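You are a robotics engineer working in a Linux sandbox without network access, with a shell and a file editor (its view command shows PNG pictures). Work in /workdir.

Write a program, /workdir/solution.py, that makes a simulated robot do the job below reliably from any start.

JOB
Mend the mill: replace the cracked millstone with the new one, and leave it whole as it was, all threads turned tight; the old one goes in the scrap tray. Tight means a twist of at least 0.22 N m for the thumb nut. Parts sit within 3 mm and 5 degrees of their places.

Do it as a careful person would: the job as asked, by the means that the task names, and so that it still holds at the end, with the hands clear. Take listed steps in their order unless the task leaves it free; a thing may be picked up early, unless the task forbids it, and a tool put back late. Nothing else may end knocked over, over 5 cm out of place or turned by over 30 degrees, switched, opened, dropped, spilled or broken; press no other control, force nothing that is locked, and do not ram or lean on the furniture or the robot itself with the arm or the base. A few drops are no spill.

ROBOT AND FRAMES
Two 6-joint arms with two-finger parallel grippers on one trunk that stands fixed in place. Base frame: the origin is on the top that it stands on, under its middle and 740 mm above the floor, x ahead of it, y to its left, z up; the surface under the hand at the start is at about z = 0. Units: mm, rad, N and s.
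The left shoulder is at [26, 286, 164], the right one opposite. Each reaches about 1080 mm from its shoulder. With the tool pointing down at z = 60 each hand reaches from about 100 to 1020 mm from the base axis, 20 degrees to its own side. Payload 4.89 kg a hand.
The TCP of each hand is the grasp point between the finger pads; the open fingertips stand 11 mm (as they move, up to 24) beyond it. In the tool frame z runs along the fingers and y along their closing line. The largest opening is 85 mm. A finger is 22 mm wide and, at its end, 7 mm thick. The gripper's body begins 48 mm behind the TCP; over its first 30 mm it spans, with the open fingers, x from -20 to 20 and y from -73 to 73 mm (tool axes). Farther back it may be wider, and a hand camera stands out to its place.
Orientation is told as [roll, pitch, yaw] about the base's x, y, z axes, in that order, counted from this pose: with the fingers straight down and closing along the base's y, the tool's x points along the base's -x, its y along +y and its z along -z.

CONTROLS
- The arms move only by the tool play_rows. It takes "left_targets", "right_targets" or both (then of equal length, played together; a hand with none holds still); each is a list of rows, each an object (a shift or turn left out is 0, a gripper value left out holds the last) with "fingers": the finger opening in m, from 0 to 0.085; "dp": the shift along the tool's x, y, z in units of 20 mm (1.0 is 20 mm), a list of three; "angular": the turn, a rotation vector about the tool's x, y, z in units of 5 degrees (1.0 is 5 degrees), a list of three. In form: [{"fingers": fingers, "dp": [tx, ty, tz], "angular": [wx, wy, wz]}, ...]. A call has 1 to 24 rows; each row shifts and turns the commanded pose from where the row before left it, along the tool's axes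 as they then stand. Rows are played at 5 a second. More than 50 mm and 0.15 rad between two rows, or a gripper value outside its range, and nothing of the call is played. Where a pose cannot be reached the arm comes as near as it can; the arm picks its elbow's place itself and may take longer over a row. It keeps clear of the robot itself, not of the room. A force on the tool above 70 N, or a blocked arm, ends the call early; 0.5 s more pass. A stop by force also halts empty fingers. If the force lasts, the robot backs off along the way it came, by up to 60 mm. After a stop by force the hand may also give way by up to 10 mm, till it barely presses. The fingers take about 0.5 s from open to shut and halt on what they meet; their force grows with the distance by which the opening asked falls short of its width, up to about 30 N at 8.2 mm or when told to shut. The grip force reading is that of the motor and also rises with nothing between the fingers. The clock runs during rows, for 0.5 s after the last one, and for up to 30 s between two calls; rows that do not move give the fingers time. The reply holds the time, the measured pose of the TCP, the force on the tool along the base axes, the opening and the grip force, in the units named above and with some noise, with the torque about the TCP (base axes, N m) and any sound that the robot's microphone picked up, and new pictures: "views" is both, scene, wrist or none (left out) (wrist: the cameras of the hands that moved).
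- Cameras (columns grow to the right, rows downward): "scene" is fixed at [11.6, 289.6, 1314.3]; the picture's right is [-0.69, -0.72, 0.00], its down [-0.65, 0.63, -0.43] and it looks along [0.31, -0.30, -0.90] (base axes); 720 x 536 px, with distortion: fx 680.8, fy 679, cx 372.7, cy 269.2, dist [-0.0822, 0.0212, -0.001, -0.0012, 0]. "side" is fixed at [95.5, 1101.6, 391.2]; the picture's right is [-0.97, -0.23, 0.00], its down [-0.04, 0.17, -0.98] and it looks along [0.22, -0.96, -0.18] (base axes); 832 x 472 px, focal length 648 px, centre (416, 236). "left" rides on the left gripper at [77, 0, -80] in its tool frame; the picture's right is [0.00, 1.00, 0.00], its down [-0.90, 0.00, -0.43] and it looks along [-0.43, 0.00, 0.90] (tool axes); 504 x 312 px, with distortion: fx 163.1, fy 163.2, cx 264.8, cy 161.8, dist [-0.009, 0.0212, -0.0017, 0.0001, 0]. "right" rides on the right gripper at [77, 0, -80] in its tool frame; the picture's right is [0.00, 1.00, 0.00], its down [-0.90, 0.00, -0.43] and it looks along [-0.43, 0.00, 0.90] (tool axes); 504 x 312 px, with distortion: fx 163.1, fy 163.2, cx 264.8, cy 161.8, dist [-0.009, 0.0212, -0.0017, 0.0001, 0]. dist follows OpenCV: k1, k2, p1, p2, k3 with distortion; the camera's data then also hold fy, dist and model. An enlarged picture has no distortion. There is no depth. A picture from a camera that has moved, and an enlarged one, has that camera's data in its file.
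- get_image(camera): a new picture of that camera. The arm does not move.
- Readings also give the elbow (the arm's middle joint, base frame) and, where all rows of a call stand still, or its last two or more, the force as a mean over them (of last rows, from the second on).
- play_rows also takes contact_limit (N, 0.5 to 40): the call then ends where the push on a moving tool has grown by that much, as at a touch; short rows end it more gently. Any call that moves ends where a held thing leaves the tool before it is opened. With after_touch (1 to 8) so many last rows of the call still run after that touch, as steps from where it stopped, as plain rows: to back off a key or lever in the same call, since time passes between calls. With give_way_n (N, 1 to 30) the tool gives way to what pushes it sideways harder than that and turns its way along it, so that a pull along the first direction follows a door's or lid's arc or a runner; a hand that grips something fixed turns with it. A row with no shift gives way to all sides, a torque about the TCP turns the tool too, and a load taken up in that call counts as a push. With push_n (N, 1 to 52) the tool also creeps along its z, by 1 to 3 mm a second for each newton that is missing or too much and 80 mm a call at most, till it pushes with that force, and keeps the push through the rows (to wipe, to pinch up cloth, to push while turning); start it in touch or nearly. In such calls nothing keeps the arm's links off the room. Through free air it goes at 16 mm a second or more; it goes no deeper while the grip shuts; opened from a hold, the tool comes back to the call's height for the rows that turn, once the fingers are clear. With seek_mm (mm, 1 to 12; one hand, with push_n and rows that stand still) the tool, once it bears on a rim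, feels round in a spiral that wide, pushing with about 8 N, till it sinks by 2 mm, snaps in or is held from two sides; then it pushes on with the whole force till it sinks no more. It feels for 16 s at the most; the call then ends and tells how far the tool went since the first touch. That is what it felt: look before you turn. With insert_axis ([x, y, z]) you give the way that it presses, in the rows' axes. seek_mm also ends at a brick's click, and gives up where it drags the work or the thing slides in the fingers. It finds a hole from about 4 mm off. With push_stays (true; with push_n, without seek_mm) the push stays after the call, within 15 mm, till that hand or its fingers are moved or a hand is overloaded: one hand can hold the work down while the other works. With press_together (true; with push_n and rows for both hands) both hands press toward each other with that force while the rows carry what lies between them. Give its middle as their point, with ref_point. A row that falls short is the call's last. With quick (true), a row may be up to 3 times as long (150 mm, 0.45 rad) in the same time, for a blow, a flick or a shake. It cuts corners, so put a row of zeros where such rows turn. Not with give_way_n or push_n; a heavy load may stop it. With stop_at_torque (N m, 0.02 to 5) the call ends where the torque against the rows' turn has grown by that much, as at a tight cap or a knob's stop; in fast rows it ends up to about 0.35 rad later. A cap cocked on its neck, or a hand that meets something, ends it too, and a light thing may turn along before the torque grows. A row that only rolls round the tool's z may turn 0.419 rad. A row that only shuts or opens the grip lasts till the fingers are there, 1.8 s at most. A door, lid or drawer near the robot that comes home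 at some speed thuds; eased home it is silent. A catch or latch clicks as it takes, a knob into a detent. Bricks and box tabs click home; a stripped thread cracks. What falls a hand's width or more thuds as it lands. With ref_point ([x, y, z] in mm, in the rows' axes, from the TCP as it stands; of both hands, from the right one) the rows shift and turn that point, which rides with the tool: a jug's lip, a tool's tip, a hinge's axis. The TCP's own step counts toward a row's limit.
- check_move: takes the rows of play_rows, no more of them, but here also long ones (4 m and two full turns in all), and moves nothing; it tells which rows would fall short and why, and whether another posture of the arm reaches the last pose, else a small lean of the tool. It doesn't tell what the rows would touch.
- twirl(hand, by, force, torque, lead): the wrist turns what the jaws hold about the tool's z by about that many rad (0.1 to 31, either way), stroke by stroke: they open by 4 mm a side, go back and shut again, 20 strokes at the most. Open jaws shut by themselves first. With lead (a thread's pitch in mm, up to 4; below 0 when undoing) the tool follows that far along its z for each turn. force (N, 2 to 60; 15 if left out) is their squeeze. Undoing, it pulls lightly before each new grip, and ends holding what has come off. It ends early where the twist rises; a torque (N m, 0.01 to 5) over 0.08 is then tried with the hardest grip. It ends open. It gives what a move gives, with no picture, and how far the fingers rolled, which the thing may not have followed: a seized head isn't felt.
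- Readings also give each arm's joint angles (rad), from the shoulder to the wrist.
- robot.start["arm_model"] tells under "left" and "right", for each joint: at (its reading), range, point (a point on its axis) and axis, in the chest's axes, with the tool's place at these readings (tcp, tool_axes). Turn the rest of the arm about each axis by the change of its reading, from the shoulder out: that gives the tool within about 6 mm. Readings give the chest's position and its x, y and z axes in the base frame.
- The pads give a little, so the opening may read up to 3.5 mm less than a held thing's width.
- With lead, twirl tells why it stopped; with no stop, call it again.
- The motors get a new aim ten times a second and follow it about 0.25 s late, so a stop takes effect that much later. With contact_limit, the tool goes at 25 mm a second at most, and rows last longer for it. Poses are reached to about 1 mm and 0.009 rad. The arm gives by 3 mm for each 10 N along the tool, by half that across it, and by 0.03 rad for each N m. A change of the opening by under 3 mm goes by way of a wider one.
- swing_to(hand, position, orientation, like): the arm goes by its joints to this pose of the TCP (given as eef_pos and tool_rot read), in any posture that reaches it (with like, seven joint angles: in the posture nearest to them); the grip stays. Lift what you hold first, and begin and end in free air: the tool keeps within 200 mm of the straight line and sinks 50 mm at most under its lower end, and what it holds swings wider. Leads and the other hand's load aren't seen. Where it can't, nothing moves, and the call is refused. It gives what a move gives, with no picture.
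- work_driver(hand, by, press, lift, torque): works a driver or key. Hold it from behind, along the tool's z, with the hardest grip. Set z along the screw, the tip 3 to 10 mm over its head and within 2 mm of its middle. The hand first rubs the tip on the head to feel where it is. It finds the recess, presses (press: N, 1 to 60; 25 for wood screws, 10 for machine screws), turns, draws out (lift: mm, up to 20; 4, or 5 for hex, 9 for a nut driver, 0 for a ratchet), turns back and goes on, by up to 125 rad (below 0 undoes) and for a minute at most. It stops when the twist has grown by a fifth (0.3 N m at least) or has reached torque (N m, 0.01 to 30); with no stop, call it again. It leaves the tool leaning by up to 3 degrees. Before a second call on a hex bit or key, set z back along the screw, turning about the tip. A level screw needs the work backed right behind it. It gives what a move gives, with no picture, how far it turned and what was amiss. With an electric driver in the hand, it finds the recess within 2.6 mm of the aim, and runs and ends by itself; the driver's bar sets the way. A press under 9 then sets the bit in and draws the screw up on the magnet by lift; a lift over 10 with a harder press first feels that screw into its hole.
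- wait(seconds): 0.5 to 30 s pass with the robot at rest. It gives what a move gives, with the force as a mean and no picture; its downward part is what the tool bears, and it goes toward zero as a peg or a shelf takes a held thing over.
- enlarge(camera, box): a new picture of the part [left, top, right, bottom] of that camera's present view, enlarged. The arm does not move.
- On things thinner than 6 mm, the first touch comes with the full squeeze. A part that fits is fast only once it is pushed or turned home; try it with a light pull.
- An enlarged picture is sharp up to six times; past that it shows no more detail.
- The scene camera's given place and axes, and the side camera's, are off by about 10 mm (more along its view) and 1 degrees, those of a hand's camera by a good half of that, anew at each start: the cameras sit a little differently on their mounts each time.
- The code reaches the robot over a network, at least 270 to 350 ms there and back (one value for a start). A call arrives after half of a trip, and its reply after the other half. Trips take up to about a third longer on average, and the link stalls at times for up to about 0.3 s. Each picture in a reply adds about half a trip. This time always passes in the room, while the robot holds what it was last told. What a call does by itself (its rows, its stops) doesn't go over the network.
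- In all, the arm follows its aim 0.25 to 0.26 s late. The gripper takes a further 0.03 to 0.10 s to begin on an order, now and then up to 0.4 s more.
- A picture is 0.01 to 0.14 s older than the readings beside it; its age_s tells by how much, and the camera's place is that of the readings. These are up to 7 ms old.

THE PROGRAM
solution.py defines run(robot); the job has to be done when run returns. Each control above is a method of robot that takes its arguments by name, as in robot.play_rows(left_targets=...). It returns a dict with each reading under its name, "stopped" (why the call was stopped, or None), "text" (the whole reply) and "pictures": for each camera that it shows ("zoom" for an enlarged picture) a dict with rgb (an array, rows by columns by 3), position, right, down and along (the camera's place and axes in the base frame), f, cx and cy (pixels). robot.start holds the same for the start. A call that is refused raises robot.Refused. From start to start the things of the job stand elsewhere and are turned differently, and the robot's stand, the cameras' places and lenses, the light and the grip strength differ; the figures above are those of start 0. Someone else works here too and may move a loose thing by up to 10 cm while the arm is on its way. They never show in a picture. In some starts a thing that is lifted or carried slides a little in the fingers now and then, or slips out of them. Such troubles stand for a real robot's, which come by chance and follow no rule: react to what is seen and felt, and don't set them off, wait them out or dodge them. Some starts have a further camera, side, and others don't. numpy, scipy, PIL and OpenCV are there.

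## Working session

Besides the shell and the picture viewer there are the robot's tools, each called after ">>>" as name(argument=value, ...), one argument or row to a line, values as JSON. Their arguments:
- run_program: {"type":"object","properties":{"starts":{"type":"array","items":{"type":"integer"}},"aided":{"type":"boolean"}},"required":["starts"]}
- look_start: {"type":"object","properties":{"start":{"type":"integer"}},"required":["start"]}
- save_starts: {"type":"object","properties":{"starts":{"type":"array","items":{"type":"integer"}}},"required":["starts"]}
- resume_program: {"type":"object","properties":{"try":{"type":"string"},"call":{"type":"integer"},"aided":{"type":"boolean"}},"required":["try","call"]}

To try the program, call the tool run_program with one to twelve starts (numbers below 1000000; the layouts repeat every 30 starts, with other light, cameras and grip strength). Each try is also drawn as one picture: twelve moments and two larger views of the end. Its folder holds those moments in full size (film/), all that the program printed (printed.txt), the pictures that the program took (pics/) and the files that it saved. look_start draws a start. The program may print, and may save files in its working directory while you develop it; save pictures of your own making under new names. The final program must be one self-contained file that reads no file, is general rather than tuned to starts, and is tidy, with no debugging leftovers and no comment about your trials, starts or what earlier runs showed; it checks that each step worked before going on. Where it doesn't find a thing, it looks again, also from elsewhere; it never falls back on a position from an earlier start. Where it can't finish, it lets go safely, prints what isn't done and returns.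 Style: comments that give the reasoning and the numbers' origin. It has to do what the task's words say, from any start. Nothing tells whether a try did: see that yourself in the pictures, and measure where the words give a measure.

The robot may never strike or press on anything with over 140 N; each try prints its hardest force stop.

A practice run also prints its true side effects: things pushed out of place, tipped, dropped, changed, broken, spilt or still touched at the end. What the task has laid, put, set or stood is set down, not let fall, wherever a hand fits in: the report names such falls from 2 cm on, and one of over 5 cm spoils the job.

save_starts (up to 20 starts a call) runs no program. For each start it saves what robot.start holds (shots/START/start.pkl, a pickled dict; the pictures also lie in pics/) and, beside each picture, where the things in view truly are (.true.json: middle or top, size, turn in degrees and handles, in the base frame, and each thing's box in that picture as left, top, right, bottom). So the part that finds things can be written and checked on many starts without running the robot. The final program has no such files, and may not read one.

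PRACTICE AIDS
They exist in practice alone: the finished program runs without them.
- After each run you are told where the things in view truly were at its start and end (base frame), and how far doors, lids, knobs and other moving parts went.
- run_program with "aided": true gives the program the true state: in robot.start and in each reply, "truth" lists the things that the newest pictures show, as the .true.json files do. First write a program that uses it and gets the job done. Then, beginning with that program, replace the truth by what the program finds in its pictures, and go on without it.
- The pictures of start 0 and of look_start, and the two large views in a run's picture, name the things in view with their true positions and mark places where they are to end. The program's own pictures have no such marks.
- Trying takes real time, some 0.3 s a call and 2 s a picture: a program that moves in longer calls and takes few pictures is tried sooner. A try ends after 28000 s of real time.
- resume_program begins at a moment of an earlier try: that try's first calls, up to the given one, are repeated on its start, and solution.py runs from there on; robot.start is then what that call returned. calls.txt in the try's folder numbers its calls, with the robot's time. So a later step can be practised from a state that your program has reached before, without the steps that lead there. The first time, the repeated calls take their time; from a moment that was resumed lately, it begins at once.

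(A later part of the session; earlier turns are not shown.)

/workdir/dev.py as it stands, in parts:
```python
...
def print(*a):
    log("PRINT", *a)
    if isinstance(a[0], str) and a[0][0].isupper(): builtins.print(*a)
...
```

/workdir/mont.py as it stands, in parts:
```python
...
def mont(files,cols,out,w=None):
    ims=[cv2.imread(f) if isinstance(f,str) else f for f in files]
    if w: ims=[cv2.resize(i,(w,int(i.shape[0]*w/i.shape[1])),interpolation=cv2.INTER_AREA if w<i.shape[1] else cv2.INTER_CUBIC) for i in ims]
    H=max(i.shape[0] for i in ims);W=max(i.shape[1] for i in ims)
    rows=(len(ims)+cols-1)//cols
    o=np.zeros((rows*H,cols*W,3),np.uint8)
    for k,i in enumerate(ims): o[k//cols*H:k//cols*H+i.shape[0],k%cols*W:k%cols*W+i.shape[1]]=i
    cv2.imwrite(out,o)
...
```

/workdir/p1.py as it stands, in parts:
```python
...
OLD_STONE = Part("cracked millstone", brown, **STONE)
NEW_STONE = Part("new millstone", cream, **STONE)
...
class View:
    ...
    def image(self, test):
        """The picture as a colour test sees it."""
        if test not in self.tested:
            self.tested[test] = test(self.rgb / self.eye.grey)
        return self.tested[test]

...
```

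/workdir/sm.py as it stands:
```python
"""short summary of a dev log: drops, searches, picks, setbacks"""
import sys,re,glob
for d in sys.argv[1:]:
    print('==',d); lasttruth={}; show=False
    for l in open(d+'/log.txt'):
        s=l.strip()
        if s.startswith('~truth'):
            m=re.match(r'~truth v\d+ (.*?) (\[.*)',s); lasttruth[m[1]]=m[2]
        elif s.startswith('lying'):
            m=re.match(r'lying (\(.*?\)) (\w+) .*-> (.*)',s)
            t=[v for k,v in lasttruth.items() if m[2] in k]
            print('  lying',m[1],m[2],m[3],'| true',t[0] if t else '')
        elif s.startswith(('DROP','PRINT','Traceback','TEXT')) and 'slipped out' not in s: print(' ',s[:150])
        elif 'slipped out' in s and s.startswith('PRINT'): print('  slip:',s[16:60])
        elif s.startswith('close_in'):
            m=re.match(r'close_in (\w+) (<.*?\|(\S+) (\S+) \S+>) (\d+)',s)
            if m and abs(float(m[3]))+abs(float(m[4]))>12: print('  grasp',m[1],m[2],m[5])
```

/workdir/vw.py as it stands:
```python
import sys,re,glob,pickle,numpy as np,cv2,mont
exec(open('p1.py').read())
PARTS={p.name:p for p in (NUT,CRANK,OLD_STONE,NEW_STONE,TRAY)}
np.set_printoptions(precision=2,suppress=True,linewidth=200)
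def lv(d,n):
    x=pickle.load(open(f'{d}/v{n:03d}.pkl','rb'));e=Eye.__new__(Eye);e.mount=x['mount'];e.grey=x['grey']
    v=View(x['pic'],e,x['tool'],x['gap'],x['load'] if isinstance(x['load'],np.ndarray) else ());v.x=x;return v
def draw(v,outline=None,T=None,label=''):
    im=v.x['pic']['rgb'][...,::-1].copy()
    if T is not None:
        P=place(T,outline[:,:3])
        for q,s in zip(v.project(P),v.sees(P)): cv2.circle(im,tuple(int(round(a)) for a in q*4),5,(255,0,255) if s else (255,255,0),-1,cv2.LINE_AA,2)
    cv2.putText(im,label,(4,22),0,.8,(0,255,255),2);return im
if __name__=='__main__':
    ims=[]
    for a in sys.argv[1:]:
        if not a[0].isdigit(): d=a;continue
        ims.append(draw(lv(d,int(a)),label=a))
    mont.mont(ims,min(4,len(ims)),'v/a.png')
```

```bash
cd /workdir; python3 sm.py runs/024_start* | cut -c1-160 | grep -v "mended"; grep -B14 -A3 "cannot reach that far" runs/024_start12/log.txt | head -24 | cut -c1-170; grep -B8 -A8 "^ *tighten" runs/024_start5/log.txt | cut -c1-120
```

```text
== runs/024_start12
  DROP crank <203.9 -10.3 82.6|y-90 t2> d=117
  slip: take off the crank: the crank slipped out of
  lying (v12 v13 v14) crank (<133.4 44.5 22.5|y-151 t91> 0.63 0.77) | true [115.0, 2.0, 18.0] -153.0 91 [-10.0, 45.0]
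  grasp crank <84.1 -30.4 28.9|-0.0 19.2 -61.2> 24
  lying (v27 v28 v29) crank (<175.7 -98.7 1.6|y175 t1> 0.79 1.06) | true [140.0, -95.0, 29.0] 174.0 0 [0.0, 58.0]
  DROP crank <227.9 -68.6 82.3|y81 t0> d=109
  slip: fit the crank: the crank slipped out of the 
  lying (v32 v33 v34) crank (<210.7 -50.0 24.1|y125 t91> 0.66 0.86) | true [167.0, -36.0, 18.0] 124.0 91 [-10.0, 45.0]
  TEXT right hand out of reach, approached as far as the arm can: row 24 (row 24: the arm would meet the robot's body; short by 3.0 mm and 0.0 rad)
  PRINT Could not fit the crank: the arm cannot reach that far.
  PRINT Stopped: there is no room on the table for the crank. Not done: fit the crank, screw the thumb nut tight, check the mill.
  TEXT right hand out of reach, approached as far as the arm can: row 2 (row 2: the arm would meet the robot's body; short by 3.0 mm and 0.0 rad)
== runs/024_start13
  PRINT The thumb nut is tight at 0.41 N m.
== runs/024_start14
  DROP crank <304.1 30.9 123.5|y-91 t7> d=19
  slip: take off the crank: the crank slipped out of
  lying (v12 v13 v14) crank (<270.1 -28.9 38.0|y-47 t55> 0.84 1.01) | true [280.0, -74.0, 42.0] -46.0 55 [-8.0, 92.0]
  lying (v29 v30 v31) crank (<184.6 183.0 0.8|y-91 t2> 0.83 1.03) | true [184.0, 147.0, 29.0] -91.0 0 [0.0, 58.0]
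  PRINT The thumb nut is tight at 0.48 N m.
== runs/024_start4
  slip: put the cracked millstone in the scrap tray:
  lying (v14 v15 v16) cracked (<320.1 39.8 45.9|y-2 t1> 0.78 0.39) | true [320.0, 40.0, 71.0] -92.0 0 [46.0, 96.0]
  lying (v17 v18 v19) cracked (<319.8 39.8 46.1|y-102 t0> 0.78 0.51) | true [320.0, 40.0, 71.0] -92.0 0 [46.0, 96.0]
  slip: put the cracked millstone in the scrap tray:
  lying (v22 v23 v24) cracked (<320.2 40.1 45.6|y5 t0> 0.80 0.50) | true [320.0, 40.0, 71.0] -102.0 0 [46.0, 96.0]
  DROP crank <304.8 40.0 122.0|y-90 t0> d=16
  slip: fit the crank: the crank slipped out of the 
  lying (v39 v40 v41) crank (<162.1 50.1 -1.3|y-98 t2> 0.81 0.96) | true [157.0, 14.0, 29.0] -98.0 0 [0.0, 58.0]
  DROP crank <304.6 41.0 122.0|y-91 t0> d=16
  slip: fit the crank: the crank slipped out of the 
  lying (v44 v45 v46) crank (<170.4 78.0 -0.1|y-87 t2> 0.78 1.00) | true [172.0, 42.0, 29.0] -88.0 0 [0.0, 58.0]
  PRINT The thumb nut is tight at 0.43 N m.
== runs/024_start5
  DROP crank <203.7 -60.0 82.7|y-90 t2> d=117
  slip: take off the crank: the crank slipped out of
  lying (v12 v13 v14) crank (<160.1 -26.0 21.5|y-146 t90> 0.73 0.86) | true [115.0, -23.0, 18.0] -144.0 91 [-10.0, 45.0]
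  lying (v25 v26 v27) crank (<146.0 -140.5 -0.2|y-83 t1> 0.91 1.05) | true [151.0, -176.0, 29.0] -83.0 0 [0.0, 58.0]
  DROP crank <288.1 -74.2 122.0|y-89 t0> d=35
  slip: fit the crank: the crank slipped out of the 
  lying (v30 v31 v32) crank (<270.5 -121.2 50.3|-2.8 4.9 34.0> 0.83 1.00) | true [239.0, -144.0, 25.0] -145.0 174 [-10.0, 61.0]
  lying (v35 v36 v37) crank (<77.1 -200.2 22.4|y12 t91> 0.74 1.05) | true [107.0, -165.0, 18.0] 11.0 91 [-10.0, 45.0]
  lying (v40 v41 v42) crank (<164.1 -124.8 -0.9|y-170 t1> 0.89 1.05) | true [129.0, -132.0, 29.0] -169.0 0 [0.0, 58.0]
  PRINT Could not fit the crank: the fingers shut to 0 mm, which is not the crank.
  lying (v45 v46 v47) crank (<107.7 -146.9 -1.1|y-168 t0> 0.91 1.04) | true [73.0, -155.0, 29.0] -168.0 0 [0.0, 58.0]
  PRINT The thumb nut is tight at 0.59 N m.
== runs/024_start8
  DROP crank <224.1 -59.8 68.0|y-90 t0> d=109
  slip: fit the crank: the crank slipped out of the 
  lying (v22 v23 v24) crank (<182.2 -63.1 23.5|y-120 t92> 0.63 1.06) | true [189.0, -108.0, 18.0] -121.0 91 [-10.0, 45.0]
  lying (v27 v28 v29) crank (<137.6 -92.2 0.4|y-97 t0> 0.77 1.09) | true [133.0, -128.0, 29.0] -97.0 0 [0.0, 58.0]
  DROP crank <304.1 -17.5 122.0|y-91 t0> d=18
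  slip: fit the crank: the crank slipped out of the 
  lying (v32 v33 v34) crank (<119.1 -150.5 1.2|y21 t3> 0.79 0.99) | true [153.0, -137.0, 29.0] 20.0 0 [0.0, 58.0]
  PRINT The thumb nut is tight at 0.47 N m.
 recover the crank slipped out of the fingers  [t416 <235.7 -60.2 127.0|-0.2 0.0 65.7> F[1. 1. 0.] g70.4]
 fit_crank   [t419 <236.5 -58.3 195.9|-0.2 -0.1 65.9> F[-1. -0. -1.] g70.4]
   locate crank  [t419 <236.5 -58.3 195.9|-0.2 -0.1 65.9> F[-1. -0. -1.] g70.4]
     ~truth v30 mill crank [167.0, -36.0, 18.0] 124.0 91 [-10.0, 45.0]
     lying (v32 v33 v34) crank [213.7 -40.2  24. ] -> (<210.7 -50.0 24.1|y125 t91> 0.66 0.86)
   pick crank <210.7 -50.0 24.1|y125 t91>  [t438 <211.4 -38.3 194.8|-0.1 0.0 90.3> F[-0.  0.  0.] g85.2]
     close_in crank <135.9 -5.9 27.0|0.0 -2.6 35.3> 24 9  [t448 <134.0 -6.2 128.0|-0.3 -2.5 35.5> F[ 0. -1. -0.] g85.2]
       feel -80.08  -> False t454 <134.0 -3.4 49.1|-0.2 -2.5 35.5> F[-0.  1.  0.] g38.8
       feel 22 along=[ 0.04  0.03 -1.  ] -> False t458 <135.1 -5.9 26.4|-0.2 -2.5 35.5> F[-1.  0.  0.] g38.8
     grip crank 24  -> None t460 <135.0 -6.0 26.7|-0.2 -2.6 35.4> F[-0.  0.  1.] g23.5
   free_spot   -> <170.0 -110.0 0.0|y-90 t0> 
   set_down <170.0 -110.0 0.0|y-90 t0>  [t460 <135.0 -6.0 26.7|-0.2 -2.6 35.4> F[-0.  0.  1.] g23.5]
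     put_down_here   [t468 <157.1 -187.2 116.1|0.4 54.6 172.0> F[ 0. -0. -2.] g23.5]
       TEXT right hand out of reach, approached as far as the arm can: row 24 (row 24: the arm would meet the robot's body; short by 3.0 mm and 0.0 rad)
       !! feel Setback('the arm cannot reach that far') t474 <156.1 -187.5 48.9|0.3 54.5 171.9> F[ 1.  0. -2.] g23.5
       !! put_down_here Setback('the arm cannot reach that far') t474 <156.1 -187.5 48.9|0.3 54.5 171.9> F[ 1.  0. -2.] g23.5
     !! set_down Setback('the arm cannot reach that far') t474 <156.1 -187.5 48.9|0.3 54.5 171.9> F[ 1.  0. -2.] g23.5
   !! fit_crank Setback('the arm cannot reach that far') t474 <156.1 -187.5 48.9|0.3 54.5 171.9> F[ 1.  0. -2.] g23.5
 PRINT Could not fit the crank: the arm cannot reach that far.
 recover the arm cannot reach that far  [t474 <156.1 -187.5 48.9|0.3 54.5 171.9> F[ 1.  0. -2.] g23.5]
 fit_crank   [t474 <156.1 -187.5 48.9|0.3 54.5 171.9> F[ 1.  0. -2.] g23.5]
   unreachable <106.6 121.1 48.4|0.0 54.4 81.6>
   unreachable <158.9 -273.4 48.4|0.0 54.4 171.6>
--
   nut_height 98.12  -> 97.22 
   grip nut 34  -> None t755 <320.2 -59.8 122.4|0.0 -0.1 -162.8> F[ 0. -0. -0.] g33.2
   roll -0.98 False q 2.80 Tz 0.01
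   ~truth v57 mill crank [320.0, -96.0, 112.0] -91.0 2 [81.0, 144.0]
   ~truth v57 thumb nut [321.0, -60.0, 105.0] 32.0 0 [97.0, 113.0]
   nut_height 96.10  -> 96.83 
   grip nut 34  -> None t770 <320.1 -60.0 119.3|0.0 0.0 -163.0> F[0. 1. 1.] g32.5
   roll -2.95 True q 1.44 Tz -0.18
   tighten   [t777 <320.9 -60.1 118.8|0.1 0.0 -46.1> F[2. 2. 0.] g32.5]
     rest   -> [0.   0.15 1.27] t778 <320.9 -60.1 118.9|0.0 0.0 -45.7> F[-1. -1.  1.] g32.5
     roll -0.05 False q 1.47 Tz 0.29
     rest   -> [ 0.22 -0.13  1.48] t781 <320.9 -60.1 118.8|0.0 0.0 -48.0> F[-0. -0. -0.] g32.5
     roll -0.05 False q 1.52 Tz 0.29
     rest   -> [ 0.18 -0.17  1.58] t784 <320.9 -60.2 118.8|0.0 0.0 -50.7> F[3. 2. 0.] g32.5
     roll -0.05 False q 1.57 Tz 0.42
     rest   -> [-0.05 -0.29  1.78] t786 <320.9 -60.2 118.8|0.0 0.0 -53.7> F[ 1. -0.  1.] g32.5
     roll -0.05 False q 1.61 Tz 0.41
```

```bash
cd /workdir && grep -A26 "Could not fit the crank: the arm" runs/024_start12/log.txt | cut -c1-130 | tail -24; grep -A14 "^ *tighten" runs/024_start5/log.txt | tail -6 | cut -c1-120; cat > t9.py <<'EOF'
from vw import *
ims=[]
for d,ns,part in (('runs/024_start4',(14,15),OLD_STONE),('runs/018_start6',(52,57),NEW_STONE)):
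    for n in ns:
        v=lv(d,n); ims.append(draw(v,label=str(n)))
        t=v.image(part.colour)*v.image(pale); ims.append(cv2.cvtColor((t*255).astype(np.uint8),cv2.COLOR_GRAY2BGR))
mont.mont(ims,4,'v/a.png')
EOF
python3 t9.py
```

```text
   unreachable <106.6 121.1 48.4|0.0 54.4 81.6>
   unreachable <158.9 -273.4 48.4|0.0 54.4 171.6>
   unreachable <183.9 41.6 48.4|0.0 54.4 171.6>
   unreachable <128.9 51.6 48.4|0.0 54.4 171.6>
   unreachable <163.9 -323.4 48.4|0.0 54.4 171.6>
   unreachable <228.4 108.9 48.4|0.0 54.4 -98.4>
   unreachable <91.6 -183.9 48.4|0.0 54.4 81.6>
   unreachable <263.9 186.6 48.4|0.0 54.4 171.6>
   unreachable <231.6 246.1 48.4|0.0 54.4 81.6>
   unreachable <161.1 158.4 48.4|0.0 54.4 -8.4>
   unreachable <181.6 261.1 48.4|0.0 54.4 81.6>
   unreachable <281.6 231.1 48.4|0.0 54.4 81.6>
   unreachable <96.6 -233.9 48.4|0.0 54.4 81.6>
   unreachable <108.9 -263.4 48.4|0.0 54.4 171.6>
   unreachable <151.1 208.4 48.4|0.0 54.4 -8.4>
   unreachable <186.1 -176.6 48.4|0.0 54.4 -8.4>
   unreachable <188.4 -186.1 48.4|0.0 54.4 -98.4>
   unreachable <136.1 258.4 48.4|0.0 54.4 -8.4>
   !! free_spot Stuck('there is no room on the table for the crank') t474 <156.1 -187.5 48.9|0.3 54.5 171.9> F[ 1.  0. -2.] g23.5
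   !! fit_crank Stuck('there is no room on the table for the crank') t474 <156.1 -187.5 48.9|0.3 54.5 171.9> F[ 1.  0. -2.] g23.5
 PRINT Stopped: there is no room on the table for the crank. Not done: fit the crank, screw the thumb nut tight, check the mill.
 unreachable <106.6 121.1 48.4|0.0 54.4 81.6>
 unreachable <158.9 -273.4 48.4|0.0 54.4 171.6>
 unreachable <183.9 41.6 48.4|0.0 54.4 171.6>
     rest   -> [ 0.17 -0.46  1.62] t789 <320.9 -60.2 118.9|0.0 0.0 -56.4> F[-3. -3.  4.] g32.5
     roll -0.05 False q 1.66 Tz 0.54
     rest   -> [-0.14 -0.73  1.6 ] t791 <320.9 -60.3 118.9|0.0 0.1 -59.3> F[-1. -1. -0.] g32.5
     roll -0.05 False q 1.71 Tz 0.67
     rest   -> [ 0.11 -0.71  1.41] t794 <320.8 -60.3 118.9|0.0 0.1 -61.8> F[1. 0. 1.] g32.9
     roll -0.05 False q 1.75 Tz 0.79
```

View /workdir/v/a.png

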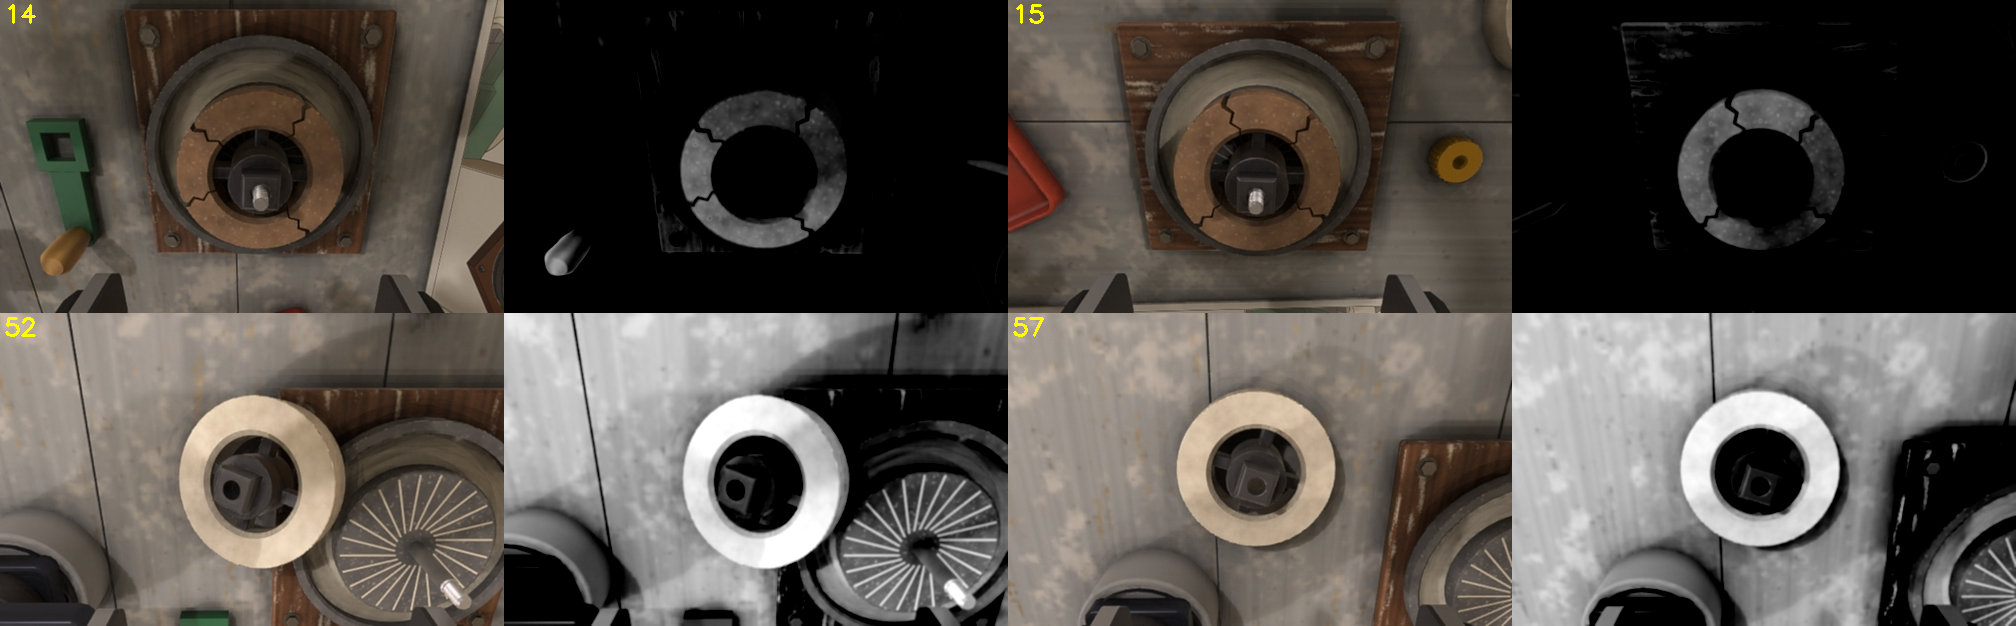

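```bash
cd /workdir && for d in runs/024_start{4,8,13,14} runs/023_start{9,12} runs/015_start* runs/016_start{1,2,7}; do echo -n "$d: "; grep -B1 -A40 "^ *tighten" $d/log.txt | grep -E "roll|tight at" | sed -E 's/.*Tz //; s/.*tight at/=>/' | tr '\n' ' '; echo; done; grep -E " 77[0-9]\.| 78[0-4]\." runs/024_start5/calls.txt
cat > solution.py <<'EOF'
import numpy as np
def run(robot):
    for k in range(7):
        r=robot.play_rows(right_targets=[{"angular":[0,0,0.573]}]); o=[r["right_torque"][2]]
        for i in range(4):
            r=robot.play_rows(right_targets=[{}]*(1 if i<3 else 3)); o.append(r["right_torque"][2])
        print(o, r["right_joint angles"][6], [l for l in r["text"].split("\n") if "mean" in l and "right" in l or "sound" in l])
EOF
```

```text
runs/024_start4: -0.15 0.16 0.15 0.1 0.03 0.25 0.33 0.36 0.47 0.44 0.62 0.51 0.42 0.41 0.31 0.26 0.18 0.18 0.07 0.04 0.28 
runs/024_start8: -0.09 0.1 -0.02 0.15 0.22 0.28 0.33 0.4 0.43 0.51 0.67 => 0.47 N m. 
runs/024_start13: -0.17 0.21 0.3 0.39 0.43 0.53 0.5 0.52 0.4 0.25 0.38 0.28 0.21 0.11 -0.04 0.22 0.5 0.45 0.32 0.46 0.36 
runs/024_start14: -0.42 0.01 0.32 0.57 0.53 => 0.48 N m. 
runs/023_start9: -0.22 0.27 0.38 0.5 => 0.50 N m. 
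runs/023_start12: -0.23 0.3 0.21 0.1 0.35 0.45 => 0.45 N m. 
runs/015_start10: -0.19 -0.21 0.59 
runs/015_start16: -0.1 -0.34 0.66 
runs/015_start23: 0.01 0.04 0.57 
runs/016_start1: -0.23 -0.32 0.55 
runs/016_start2: -0.37 -0.14 0.48 
runs/016_start7: 0.02 0.07 0.04 -0.16 0.7 
422 772.1 s play_rows
423 776.8 s play_rows
424 778.2 s play_rows
425 779.3 s play_rows
426 780.9 s play_rows
427 782.0 s play_rows
428 783.5 s play_rows
429 784.5 s play_rows
```

```bash
cd /workdir && ls && cat mk.sh && wc -l p1.py p2.py p3.py dev.py chaos.py && cat p1.py
```

```text
__pycache__
bak
chaos.py
dev.py
ed.py
exp.py
lib0.py
lib1.py
mk.sh
mont.py
p1.py
p2.py
p3.py
per0.py
pics
runs
shots
sm.py
solution.py
start0
t0.py
t1.py
t2.py
t3.py
t4.py
t5.py
t6.py
t7.py
t8.out
t8.py
t9.py
v
vw.py
#!/bin/sh
cd /workdir
if [ "$1" = final ]; then cat p1.py p2.py p3.py > solution.py
elif [ "$1" = chaos ]; then (cat p1.py p2.py p3.py dev.py; echo "CHAOS = $2"; cat chaos.py) > solution.py
else cat p1.py p2.py p3.py dev.py > solution.py; fi
python3 -m py_compile solution.py
  576 p1.py
  187 p2.py
  718 p3.py
   92 dev.py
   21 chaos.py
 1594 total
"""Mend the mill: swap the cracked millstone for the new one.

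The right hand does the work and its camera does the looking. In the order of the leaflet the
thumb nut, the crank and the cracked stone come off; the new stone, the crank and the nut go on.

Units are mm, rad, N and N m. A pose is a 4 x 4 matrix in the base frame. A part's own frame has
its origin where its hole meets its underside, z up along the hole, x along the crank's arm.
"""
from contextlib import suppress
from dataclasses import dataclass, replace
from itertools import product
from typing import Callable

import cv2
import numpy as np
from scipy.ndimage import map_coordinates
from scipy.optimize import least_squares
from scipy.spatial.transform import Rotation

UP = np.array([0.0, 0.0, 1.0])
QUARTER = np.pi / 2


# ---------------------------------------------------------------- geometry

def pose(position=(0, 0, 0), yaw=0.0):
    result = np.eye(4)
    result[:3, :3] = Rotation.from_rotvec(yaw * UP).as_matrix()
    result[:3, 3] = position
    return result


def motion(six):
    """The pose of a shift (first three numbers) and a rotation vector (last three)."""
    result = pose(six[:3])
    result[:3, :3] = Rotation.from_rotvec(six[3:]).as_matrix()
    return result


def moves_about(point, rotations):
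    """A stack of poses that turn about this point."""
    result = np.tile(np.eye(4), (len(rotations), 1, 1))
    result[:, :3, :3], result[:, :3, 3] = rotations.as_matrix(), point - rotations.apply(point)
    return result


def six_of(frame):
    return np.r_[frame[:3, 3], Rotation.from_matrix(frame[:3, :3]).as_rotvec()]


def place(frame, points):
    return points @ frame[:3, :3].T + frame[:3, 3]


def columns_at(frame, columns):
    """Like `place`, for rows that end in a radius."""
    return np.c_[place(frame, columns[:, :3]), columns[:, 3]]


def shifted(frame, by):
    return pose(by) @ frame


def raised(frame, by):
    return shifted(frame, by * UP)


def yaw_of(frame):
    return np.arctan2(frame[1, 0], frame[0, 0])


def tilt_of(frame):
    return np.arccos(np.clip(frame[2, 2], -1, 1))


def unit(vectors):
    return vectors / np.linalg.norm(vectors, axis=-1, keepdims=True).clip(1e-9)


def apart(a, b):
    """The level distance between two poses."""
    return np.linalg.norm(a[:2, 3] - b[:2, 3])


def wrap(angle, period=2 * np.pi):
    return (angle + period / 2) % period - period / 2


def grid(xs, ys, z=0.0):
    return np.stack(np.meshgrid(xs, ys, [z], indexing="ij"), -1).reshape(-1, 3)


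# The tool's axes with the fingers straight down and no yaw; the camera is then on the -x side.
FINGERS_DOWN = np.diag([-1.0, 1.0, -1.0, 1.0])


def hand_at(position, yaw):
    return pose(position, yaw) @ FINGERS_DOWN


# ---------------------------------------------------------------- the parts
# An outline is an array of rows (point on an edge, normal of the wall there). Below z = 3 the wall
# meets the underside, elsewhere a face that looks up. The wall of a hole has `outward` = -1.

def circle(radius, z, count=36, outward=1):
    angle = np.arange(count) * 2 * np.pi / count
    normal = np.stack([np.cos(angle), np.sin(angle), 0 * angle], -1)
    return np.hstack([radius * normal + z * UP, outward * normal])


def line(x0, x1, y, z, count):
    """An edge along x."""
    return np.array([[x, y, z, 0, np.sign(y), 0] for x in np.linspace(x0, x1, count)])


def fourfold(outline):
    turns = [pose(yaw=k * QUARTER) for k in range(4)]
    return np.vstack([np.hstack([place(t, outline[:, :3]), place(t, outline[:, 3:])]) for t in turns])


def square(half, z, count=8, outward=1):
    return fourfold(line(-0.8 * half, 0.8 * half, half, z, count)) * (1, 1, 1, outward, outward, 1)


def rings(z, *radii):
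    return np.vstack([circle(radius, z, 16)[:, :3] for radius in radii])


def ramp(value, low, high):
    return np.clip((value - low) / (high - low), 0, 1)


# Colours are counted with the grey table as (1, 1, 1). Each test gives 0 to 1. Its two limits lie
# between the part's own value and that of the nearest look-alike, both named beside it.

def share(rgb, weights):
    return rgb @ np.array(weights, np.float32) / (rgb.sum(-1) + 0.2)


def brass(rgb):
    return ramp(np.minimum(share(rgb, (1, 0, -1)), share(rgb, (0, 1, -1))), 0.15, 0.25)  # 0.33; wood 0.15


def green(rgb):
    return ramp(np.minimum(share(rgb, (-1, 1, 0)), share(rgb, (0, 1, -1))), 0.02, 0.07)  # 0.12; table 0


def red(rgb):
    return ramp(share(rgb, (1, -2, 1)), 0.12, 0.22)  # 0.3; the mill's wooden base 0.09


def cream(rgb):
    return 1 - ramp(share(rgb, (1, 0, -1)), 0.08, 0.14)  # 0.04; the brown stone 0.16


def brown(rgb):
    return ramp(share(rgb, (1, 0, -1)), 0.07, 0.13) * (1 - red(rgb)) * (1 - brass(rgb))


def lightness(rgb):
    """Logarithmic, so that a stone's ring beats its iron hub (4 to 1) alike in sun and shade."""
    return np.log(rgb.mean(-1) + 0.05) / np.log(3)


def pale(rgb):
    return ramp(lightness(rgb), -0.6, 0.5)  # the stones 0.1 and 0.45; the mill's base -0.5


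def iron(rgb):
    return 1 - ramp(lightness(rgb), -0.7, -0.2)  # -0.9; table 0


def beech(rgb):
    return brown(rgb) * pale(rgb)


@dataclass(eq=False)
class Part:
    name: str
    colour: Callable
    face: np.ndarray      # points that show the part, however it is turned about its hole
    ground: np.ndarray    # points that show its hole or what lies round it
    outline: np.ndarray
    period: float         # the turn after which it looks the same; 0 for a round part
    radius: float         # how far it extends from its hole
    columns: np.ndarray   # its bulk, as rows (middle of the top, radius)
    marks: np.ndarray = None  # edges that tell its turn
    lobes: np.ndarray = None  # points that have its colour only at the right turn
    stony: bool = False       # told from its ground by lightness rather than by colour
    hull: np.ndarray = None   # the upper and lower edges of its coloured body
    stalk: tuple = None       # the round piece that tells up from down: (axis points, radius, colour)
    hold: tuple = None        # the proper grip: (x, height of the fingertips, width)
    round_hold: tuple = None  # the same on a round piece, which the fingers can take from any side
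    weight: float = 0.0

    @property
    def top(self):
        return self.face[0, 2]

    @property
    def middle(self):
        return (self.hull[:, :3].min(0) + self.hull[:, :3].max(0)) / 2

    @property
    def turns(self):
        """The turns about its hole that leave it looking the same."""
        return np.arange(0, 2 * np.pi - 0.01, self.period or QUARTER / 2)


# The sizes are measured on the parts. Each hold leaves the fingertips 2 to 3 mm above whatever
# lies under the gripped faces.
NUT = Part("thumb nut", brass, rings(16, 9, 13), rings(16, 27),
           np.vstack([circle(16.5, 16, 48), circle(5.8, 16, 24, -1), circle(16.7, 0, 40)]),
           period=0, radius=17, columns=np.array([[0, 0, 16, 17]]),
           hull=np.vstack([circle(16.7, z, 24) for z in (0, 16)]),
           hold=(0, 2.5, 34), round_hold=(0, 2.5, 34), weight=1.1)
HUB = np.vstack([square(19.9, 11.6), square(11.6, 11.6, outward=-1),
                 line(25, 62, 13, 10, 8), line(25, 62, -13, 10, 8)])
CRANK = Part("crank", green, rings(12, 17.5, 19), rings(12, 3, 38),
             np.vstack([HUB, square(20, 0.5), square(11.5, 2, outward=-1)]),
             period=2 * np.pi, radius=94,
             columns=np.array([[0, 0, 12, 25], [32, 0, 10, 14], [54, 0, 10, 14], [80, 0, 58, 13]]),
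             marks=HUB, lobes=grid(np.linspace(26, 60, 6), (-8, 0, 8), 11),
             hull=np.vstack([square(half, z, 3, way) for half, way in ((20, 1), (11.5, -1)) for z in (0, 12)]
                            + [line(26, 88, y, z, 6) for y in (-13, 13) for z in (0, 10)]),
             stalk=(np.linspace((80, 0, 20), (80, 0, 52), 5), 11, beech),
             hold=(0, 1, 40), round_hold=(80, 24, 24), weight=1.7)
STONE = dict(face=rings(26, 38, 47), ground=rings(26, 8, 20, 72),
             outline=np.vstack([circle(52, 25.5, 48), circle(33, 26, 36, -1), circle(5.5, 50, 16, -1),
                                square(9.5, 50, 5)]),
             period=QUARTER, radius=52, columns=np.array([[0, 0, 26, 52], [0, 0, 50, 19]]),
             marks=np.vstack([square(9.5, 50), square(11, 48.5)]), stony=True,
             hull=np.vstack([circle(r, z, 20, way) for r, way in ((52, 1), (33, -1)) for z in (0, 26)]),
             stalk=(np.linspace((0, 0, 28), (0, 0, 36), 3), 19, iron),
             hold=(0, 40.5, 22), round_hold=(0, 28, 38), weight=5.4)
OLD_STONE = Part("cracked millstone", brown, **STONE)
NEW_STONE = Part("new millstone", cream, **STONE)
TRAY_RIM = fourfold(line(-70, 70, 76, 25, 12))[:, :3]
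TRAY = Part("scrap tray", red, rings(25, 68, 77), rings(25, 112, 120),
            np.vstack([square(77.7, 25, 14), square(80.3, 23, 14)]),
            period=QUARTER, radius=110, columns=np.insert(TRAY_RIM, 3, 7, axis=1),
            marks=square(80, 25, 14), lobes=TRAY_RIM)

TIP = 23  # how far the nearly shut fingertips stand beyond the TCP


def grip_on(hold, yaw=0.0, pitch=0.0):
    """The tool's pose in the part's frame.

    Pitched, a pad (22 mm wide) keeps its lower corner at the hold's height and its far corner
    4 mm inside the piece, so that it stays off the table when the piece lies on its side.
    """
    x, z, width = hold
    sine = abs(np.sin(pitch))
    beyond = np.sign(pitch) * min(8 * sine, width / 2 - 4 - 11 * abs(np.cos(pitch)))
    tips = pose((x, 0, z), yaw) @ motion([beyond, 0, 11 * sine, 0, -pitch, 0])
    return tips @ hand_at(TIP * UP, 0)


# The last resort for a fallen crank: its arm, from the underside or either edge, as (grip, width).
ARM_GRIPS = [(motion([40, 0, 5, roll, 0, 0]) @ hand_at((TIP - 3) * UP, yaw), width)
             for roll, width in ((np.pi, 26), (QUARTER, 10), (-QUARTER, 10)) for yaw in (0, np.pi)]


# ---------------------------------------------------------------- seeing

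class Eye:
    """The hand camera: its pose in the tool frame, its lens, and the colour that grey has in it."""

    def __init__(self, picture, tool):
        camera = pose(picture["position"])
        camera[:3, :3] = np.stack([picture["right"], picture["down"], picture["along"]], 1)
        self.mount = np.linalg.inv(tool) @ camera
        self.focal = picture["f"]
        self.centre = np.array([picture["cx"], picture["cy"]])
        self.size = np.array(picture["rgb"].shape[1::-1])
        self.grey = np.full(3, 110.0)

    def box(self, tool, points):
        """The part of the camera's picture that holds these points, or None if it has none."""
        local = place(np.linalg.inv(tool @ self.mount), points)
        pixels = local[:, :2] / np.maximum(local[:, 2:], 1) * self.focal + self.centre
        low, high = np.clip(pixels.min(0), 0, self.size), np.clip(pixels.max(0), 0, self.size)
        if (high - low).min() < 8:
            return None
        return [int(value) for value in np.r_[low, high]]


class View:
    """An enlarged (and so undistorted) picture, with the hand's pose and opening at the time."""

    def __init__(self, picture, eye, tool, gap, load=()):
        self.eye, self.tool, self.gap = eye, tool, gap
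        self.load = load  # the columns of a held part, in the tool frame; it hides what lies behind
        self.rgb = cv2.GaussianBlur(picture["rgb"].astype(np.float32), (0, 0), 0.8)
        self.focal = picture["f"]
        self.centre = np.array([picture["cx"], picture["cy"]])
        self.tested = {}

    @property
    def camera(self):
        return self.tool @ self.eye.mount

    def project(self, points, camera=None):
        local = place(np.linalg.inv(self.camera if camera is None else camera), points)
        return local[..., :2] / np.maximum(local[..., 2:], 1) * self.focal + self.centre

    def sees(self, points):
        """Which points lie in the picture and not behind the gripper."""
        pixels = self.project(points)
        inside = ((pixels > 2) & (pixels < np.array(self.rgb.shape[1::-1]) - 3)).all(-1)
        lens = self.eye.mount[:3, 3]
        ray = place(np.linalg.inv(self.tool), points) - lens
        # Follow each ray through the slab that the 22 mm wide fingers fill.
        for x in (12, 0, -12):
            part = (x - lens[0]) / np.minimum(ray[..., 0], -1e-6)
            y, z = abs(lens[1] + part * ray[..., 1]), lens[2] + part * ray[..., 2]
            outer = self.gap / 2 + np.where(z > -6, 11, 32)
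            inside &= ~((part < 1) & ((z < -30) | ((z < 25) & (y > self.gap / 2 - 1.5) & (y < outer))))
        for x, y, top, radius in self.load:
            for z in (top, top + 26):
                crossing = lens + ray * ((z - lens[2]) / np.maximum(ray[..., 2], 1e-6))[..., None]
                inside &= np.linalg.norm(crossing[..., :2] - (x, y), axis=-1) > radius + 4
        return inside

    def edges(self, outline, frames):
        """The outline at each of these poses: its points, the directions across it as the lens
        sees it (outward where it bounds the part), and how far wall and face turn to the lens."""
        frames = np.array(frames)
        turns = frames[:, :3, :3].swapaxes(1, 2)
        points = outline[:, :3] @ turns + frames[:, None, :3, 3]
        walls = outline[:, 3:] @ turns
        faces = np.where(outline[:, 2:3] > 3, 1, -1) * frames[:, None, :3, 2]
        to_lens = unit(self.camera[:3, 3] - points)
        wall, face = (walls * to_lens).sum(-1), (faces * to_lens).sum(-1)
        across = unit(face[..., None] * walls - wall[..., None] * faces) * np.sign(face)[..., None]
        return points, across, wall, face

    def outline_at(self, outline, frames):
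        """The outline's points and directions across at each of these poses, and which show."""
        points, across, wall, face = self.edges(outline, frames)
        return points, across, self.sees(points) & ((wall > 0.2) | (face > 0))

    def image(self, test):
        """The picture as a colour test sees it."""
        if test not in self.tested:
            self.tested[test] = test(self.rgb / self.eye.grey)
        return self.tested[test]

    def sample(self, image, points):
        pixels = self.project(points)
        return map_coordinates(image, [pixels[..., 1], pixels[..., 0]], order=1, mode="nearest")

    def colours(self, points):
        return np.stack([self.sample(self.rgb[..., k], points) for k in range(3)], -1) / self.eye.grey

    def likeness(self, part, places):
        """How much the colours round each place look like the part lying there; nan if unseen."""
        def mean(test, points):
            points = places[:, None] + points
            seen = self.sees(points)
            total = (self.sample(self.image(test), points) * seen).sum(1)
            return np.where(seen.mean(1) > 0.4, total / np.maximum(seen.sum(1), 1), np.nan)

        face = mean(part.colour, part.face)
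        if part.stony:
            return face * (mean(lightness, part.face) - mean(lightness, part.ground))
        return face - mean(part.colour, part.ground)

    def contrast(self, points, normals, half):
        """The step in colour across an edge; the root evens out light and dark surfaces."""
        inner, outer = (np.sqrt(self.colours(points + side * half * normals)) for side in (-1, 1))
        return np.linalg.norm(outer - inner, axis=-1)

    def grain(self, frame):
        """The length that one pixel covers at this pose."""
        return np.linalg.norm(frame[:3, 3] - self.camera[:3, 3]) / self.focal


def spots_like(views, part, places, count=4):
    """The `count` best distinct places for the part, as (likeness, place), best first.

    The worst view counts. A picture of the part on the leaflet is not at the part's height, so
    it falls on different places from different viewpoints and drops out.
    """
    score = np.nan_to_num(np.fmin.reduce([view.likeness(part, places) for view in views]), nan=-9)
    found = []
    for _ in range(count):
        best = score.argmax()
        found.append((score[best], places[best]))
        score[np.linalg.norm(places - places[best], axis=1) < 40] = -9
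    return found


def edge_score(view, outline, frames, half):
    """The mean contrast along the outline at each pose. The cap keeps glints from ruling."""
    points, normals, seen = view.outline_at(outline, frames)
    step = 0.3 * np.tanh(view.contrast(points, normals, half) / 0.3)
    return (step * seen).sum(1) / np.maximum(seen.sum(1), 0.3 * len(outline))


def best_of(view, outline, frames, half):
    return frames[edge_score(view, outline, frames, half).argmax()]


def fit(views, outline, start, slack, reaches=(2.5, 1.5, 1.0, 0.7)):
    """Draw the outline onto the edges in the pictures.

    `slack` says how far the pose may be off, along and about the part's axes. Returns the pose
    and the share of the visible outline that has an edge within half a millimetre or a pixel.
    """
    slack = np.array(slack, float)
    six = np.zeros(6)
    for reach in reaches:
        frame, matches = start @ motion(six), []
        for view in views:
            points, normals, seen = view.outline_at(outline, [frame])
            rows, points, normals = outline[seen[0]], points[seen], normals[seen]
            tangents = np.cross(UP, rows[:, 3:]) @ frame[:3, :3].T
            grain = view.grain(frame)
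            offsets = np.linspace(-1.5, 1.5, 31) * max(reach, 2 * grain)
            probes = points[:, None] + offsets[:, None] * normals[:, None]
            step = np.mean([view.contrast(probes + k * grain * tangents[:, None], normals[:, None], grain)
                            for k in (-1.5, 0, 1.5)], axis=0)
            # Only true peaks count; of those, the near and the strong.
            peaks = (step >= np.roll(step, 1, 1)) & (step >= np.roll(step, -1, 1))
            peaks[:, [0, -1]] = False
            merit = peaks * np.sqrt(step) * np.exp(-(1.5 * offsets / offsets[-1]) ** 2)
            index = np.arange(len(rows)), merit.argmax(1)
            weight = ramp(step[index], 0.01, 0.06) * peaks[index]
            target = view.project(probes[index])
            across = (view.project(probes[index] + tangents) - target)[:, ::-1] * (1, -1)
            across *= grain / np.linalg.norm(across, axis=1, keepdims=True).clip(1e-6)
            matches.append((view, rows[:, :3], target, across, weight, max(0.5, grain)))

        def misses(trial):
            moved = start @ motion(trial)
            return [((view.project(place(moved, points)) - target) * across).sum(1)
                    for view, points, target, across, _, _ in matches]

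        def residuals(trial):
            # A Cauchy loss, written out so that the slack terms stay plain squares.
            parts = [match[4] * np.sign(miss) * np.sqrt(np.log1p((2 * miss / match[5]) ** 2))
                     for miss, match in zip(misses(trial), matches)]
            return np.concatenate(parts + [trial / slack])

        six = least_squares(residuals, six, x_scale=slack, max_nfev=30).x
    hits = np.concatenate([(abs(miss) < match[5]) & (match[4] > 0.3) for miss, match in zip(misses(six), matches)])
    return start @ motion(six), hits.sum() / max(len(hits), 0.3 * len(outline))


LEVEL = (5, 5, 0.05, 0.001, 0.001, 0.1)   # slack of a part that lies flat at a known height
FREE = (5, 5, 5, 0.1, 0.1, 0.1)           # of one that may lean
GRIPPED = (4, 0.3, 4, 0.01, 0.1, 0.01)    # of one between the pads: it slides and swings along them


def near(frame, reach, step):
    span = np.arange(-reach, reach + step / 2, step)
    return frame[:3, 3] + grid(span, span)


def pinpoint(view, part, guess, reach, slack=LEVEL):
    """The part's pose within `reach` of the guess: by colour first, then by its edges.

    Returns the pose, its likeness in colour and the share of its outline that was found.
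    """
    likeness, middle = spots_like([view], part, near(guess, reach, max(1.5, reach / 25)), 1)[0]
    frame = pose(middle, yaw_of(guess))
    for spread, step in ((8, 1.0), (4, 0.5)):
        half = max(step, view.grain(frame))
        if part.period:
            frame = best_turn(view, part, frame, 2 * half)
        frame = best_of(view, part.outline, [pose(p, yaw_of(frame)) for p in near(frame, spread, step)], half)
    if part.period:
        frame = best_turn(view, part, frame, half)
    frame, found = fit([view], part.outline, frame, slack)
    return frame, likeness, found


def best_turn(view, part, frame, half):
    """The part's turn about its hole. A true edge has contrast across it and none along it."""
    frames = [frame @ pose(yaw=yaw) for yaw in np.arange(0, part.period, 0.03)]
    along = np.hstack([part.marks[:, :3], np.cross(UP, part.marks[:, 3:])])
    score = edge_score(view, part.marks, frames, half) - edge_score(view, along, frames, half)
    if part.lobes is not None:
        points = np.array([place(frame, part.lobes) for frame in frames])
        seen = view.sees(points)
        score += 0.2 * (part.colour(view.colours(points)) * seen).sum(1) / (seen.sum(1) + 1)
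    return frames[score.argmax()]


def shape_score(view, part, frames, half):
    """How well the part's silhouette at each pose parts its colour from what lies behind it."""
    tone = view.image(part.colour) * (view.image(pale) if part.stony else 1)
    points, across, wall, face = view.edges(part.hull, frames)
    hole = (part.hull[:, :2] * part.hull[:, 3:5]).sum(1) < 0
    bounds = (wall * face < 0) & ~(hole & (face < 0))
    seen = view.sees(points)
    inner, outer = (view.sample(tone, points + side * half * across) for side in (-1, 1))
    score = ((1.3 * inner - outer) * bounds * seen).sum(1) / np.maximum(bounds.sum(1), 1)
    if part.stalk:
        axis, radius, colour = part.stalk
        points = axis @ frames[:, :3, :3].swapaxes(1, 2) + frames[:, None, :3, 3]
        across = unit(np.cross(frames[:, None, :3, 2], view.camera[:3, 3] - points))
        for way in (across, -across):
            inner, outer = (view.sample(view.image(colour), points + (radius + side * half) * way)
                            for side in (-1, 1))
            score += 0.2 * (1.3 * inner - outer).mean(1)
    return score


def climb(views, part, frames, steps):
    """Many poses climb the silhouette's score side by side; the worse half drops out at each step."""
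    random, size = np.random.default_rng(0), min(part.radius, 50)

    def scores(frames, half):
        return sum(shape_score(view, part, frames, half) for view in views)

    for step in steps:
        half, count = np.clip(step, 1.5, 6), len(frames)
        score = scores(frames, half)
        for _ in range(8):
            trials = np.tile(frames, (max(1, 256 // count), 1, 1))
            noise = random.normal(size=(len(trials), 6)) * step * random.random((len(trials), 1))
            trials = trials @ moves_about(part.middle, Rotation.from_rotvec(noise[:, 3:] / size * 1.5))
            trials[:, :3, 3] += noise[:, :3]
            frames, score = np.vstack([frames, trials]), np.r_[score, scores(trials, half)]
            best = score.reshape(-1, count).argmax(0) * count + np.arange(count)
            frames, score = frames[best], score[best]
        frames = frames[np.argsort(-score)[:count // 2]]
    return frames


def lying(views, part, spot):
    """The pose of a part that lies anyhow near this point, and the share of its outline found."""
    random, size = np.random.default_rng(0), min(part.radius, 50)
    frames = moves_about(np.zeros(3), Rotation.from_quat(random.normal(size=(1024, 4))))
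    # The point may be the part's middle or lie anywhere out to its edges.
    anchors = part.middle + (random.choice(part.hull[:, :3], 1024) - part.middle) * random.random((1024, 1))
    frames[:, :3, 3] = spot - (frames[:, :3, :3] @ anchors[..., None])[..., 0] + random.normal(0, size / 6, (1024, 3))
    frames = climb(views, part, frames, np.geomspace(size / 4, 2, 6))
    # From above, a pose looks much like itself turned over, or mirrored in a level plane.
    mirrored = np.diag([1, 1, -1, 1]) @ frames @ np.diag([1, -1, 1, 1])
    mirrored[:, 2, 3] += 2 * (frames @ np.r_[part.middle, 1])[:, 2]
    flips = moves_about(part.middle, Rotation.from_quat(np.eye(4)))
    frames = (np.vstack([frames, mirrored])[:, None] @ flips).reshape(-1, 4, 4)

    fits, outline = [], np.vstack([part.outline, part.hull])
    for frame in climb(views, part, frames, np.geomspace(size / 8, 0.7, 4)):
        # The nut's two faces are alike, and a stone shows which way its hub points only from the side.
        if part is not CRANK and tilt_of(frame) > (2.0 if part.stony else QUARTER):
            frame = frame @ flips[0]
        if part.stony:
            frame, _ = fit(views, part.hull, frame, FREE, (2.5, 1.5))
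            frame = best_turn(min(views, key=lambda view: view.tool[:3, 2] @ frame[:3, 2]), part, frame, 1.0)
        fits.append(fit(views, outline, frame, FREE))
    frames = np.array([frame for frame, _ in fits])
    merit = sum(shape_score(view, part, frames, 1.5) + 3 * edge_score(view, outline, frames, 0.7) for view in views)
    return fits[merit.argmax()]


def in_hand(view, part, guess):
    """The held part's pose in the tool frame, and the share of its outline that was found.

    Between the pads it can only slide along them and swing about their closing line. A swing
    looks much like a slide, so each swing gets its own fit and the sharpest outline wins.
    """
    pivot = pose((part.hold[1] + 5) * UP)
    slides = np.arange(-10, 10.1, 1.0)
    fits = []
    for swing in np.arange(-0.24, 0.25, 0.06):
        frames = [view.tool @ guess @ pivot @ motion([x, 0, z, 0, swing, 0]) @ np.linalg.inv(pivot)
                  for x in slides for z in slides]
        fits.append(fit([view], part.outline, best_of(view, part.outline, frames, 1.0), GRIPPED, (1.5, 1.0, 0.7)))
    frame, found = fits[edge_score(view, part.outline, [frame for frame, _ in fits], 0.5).argmax()]
    return np.linalg.inv(view.tool) @ frame, found
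```

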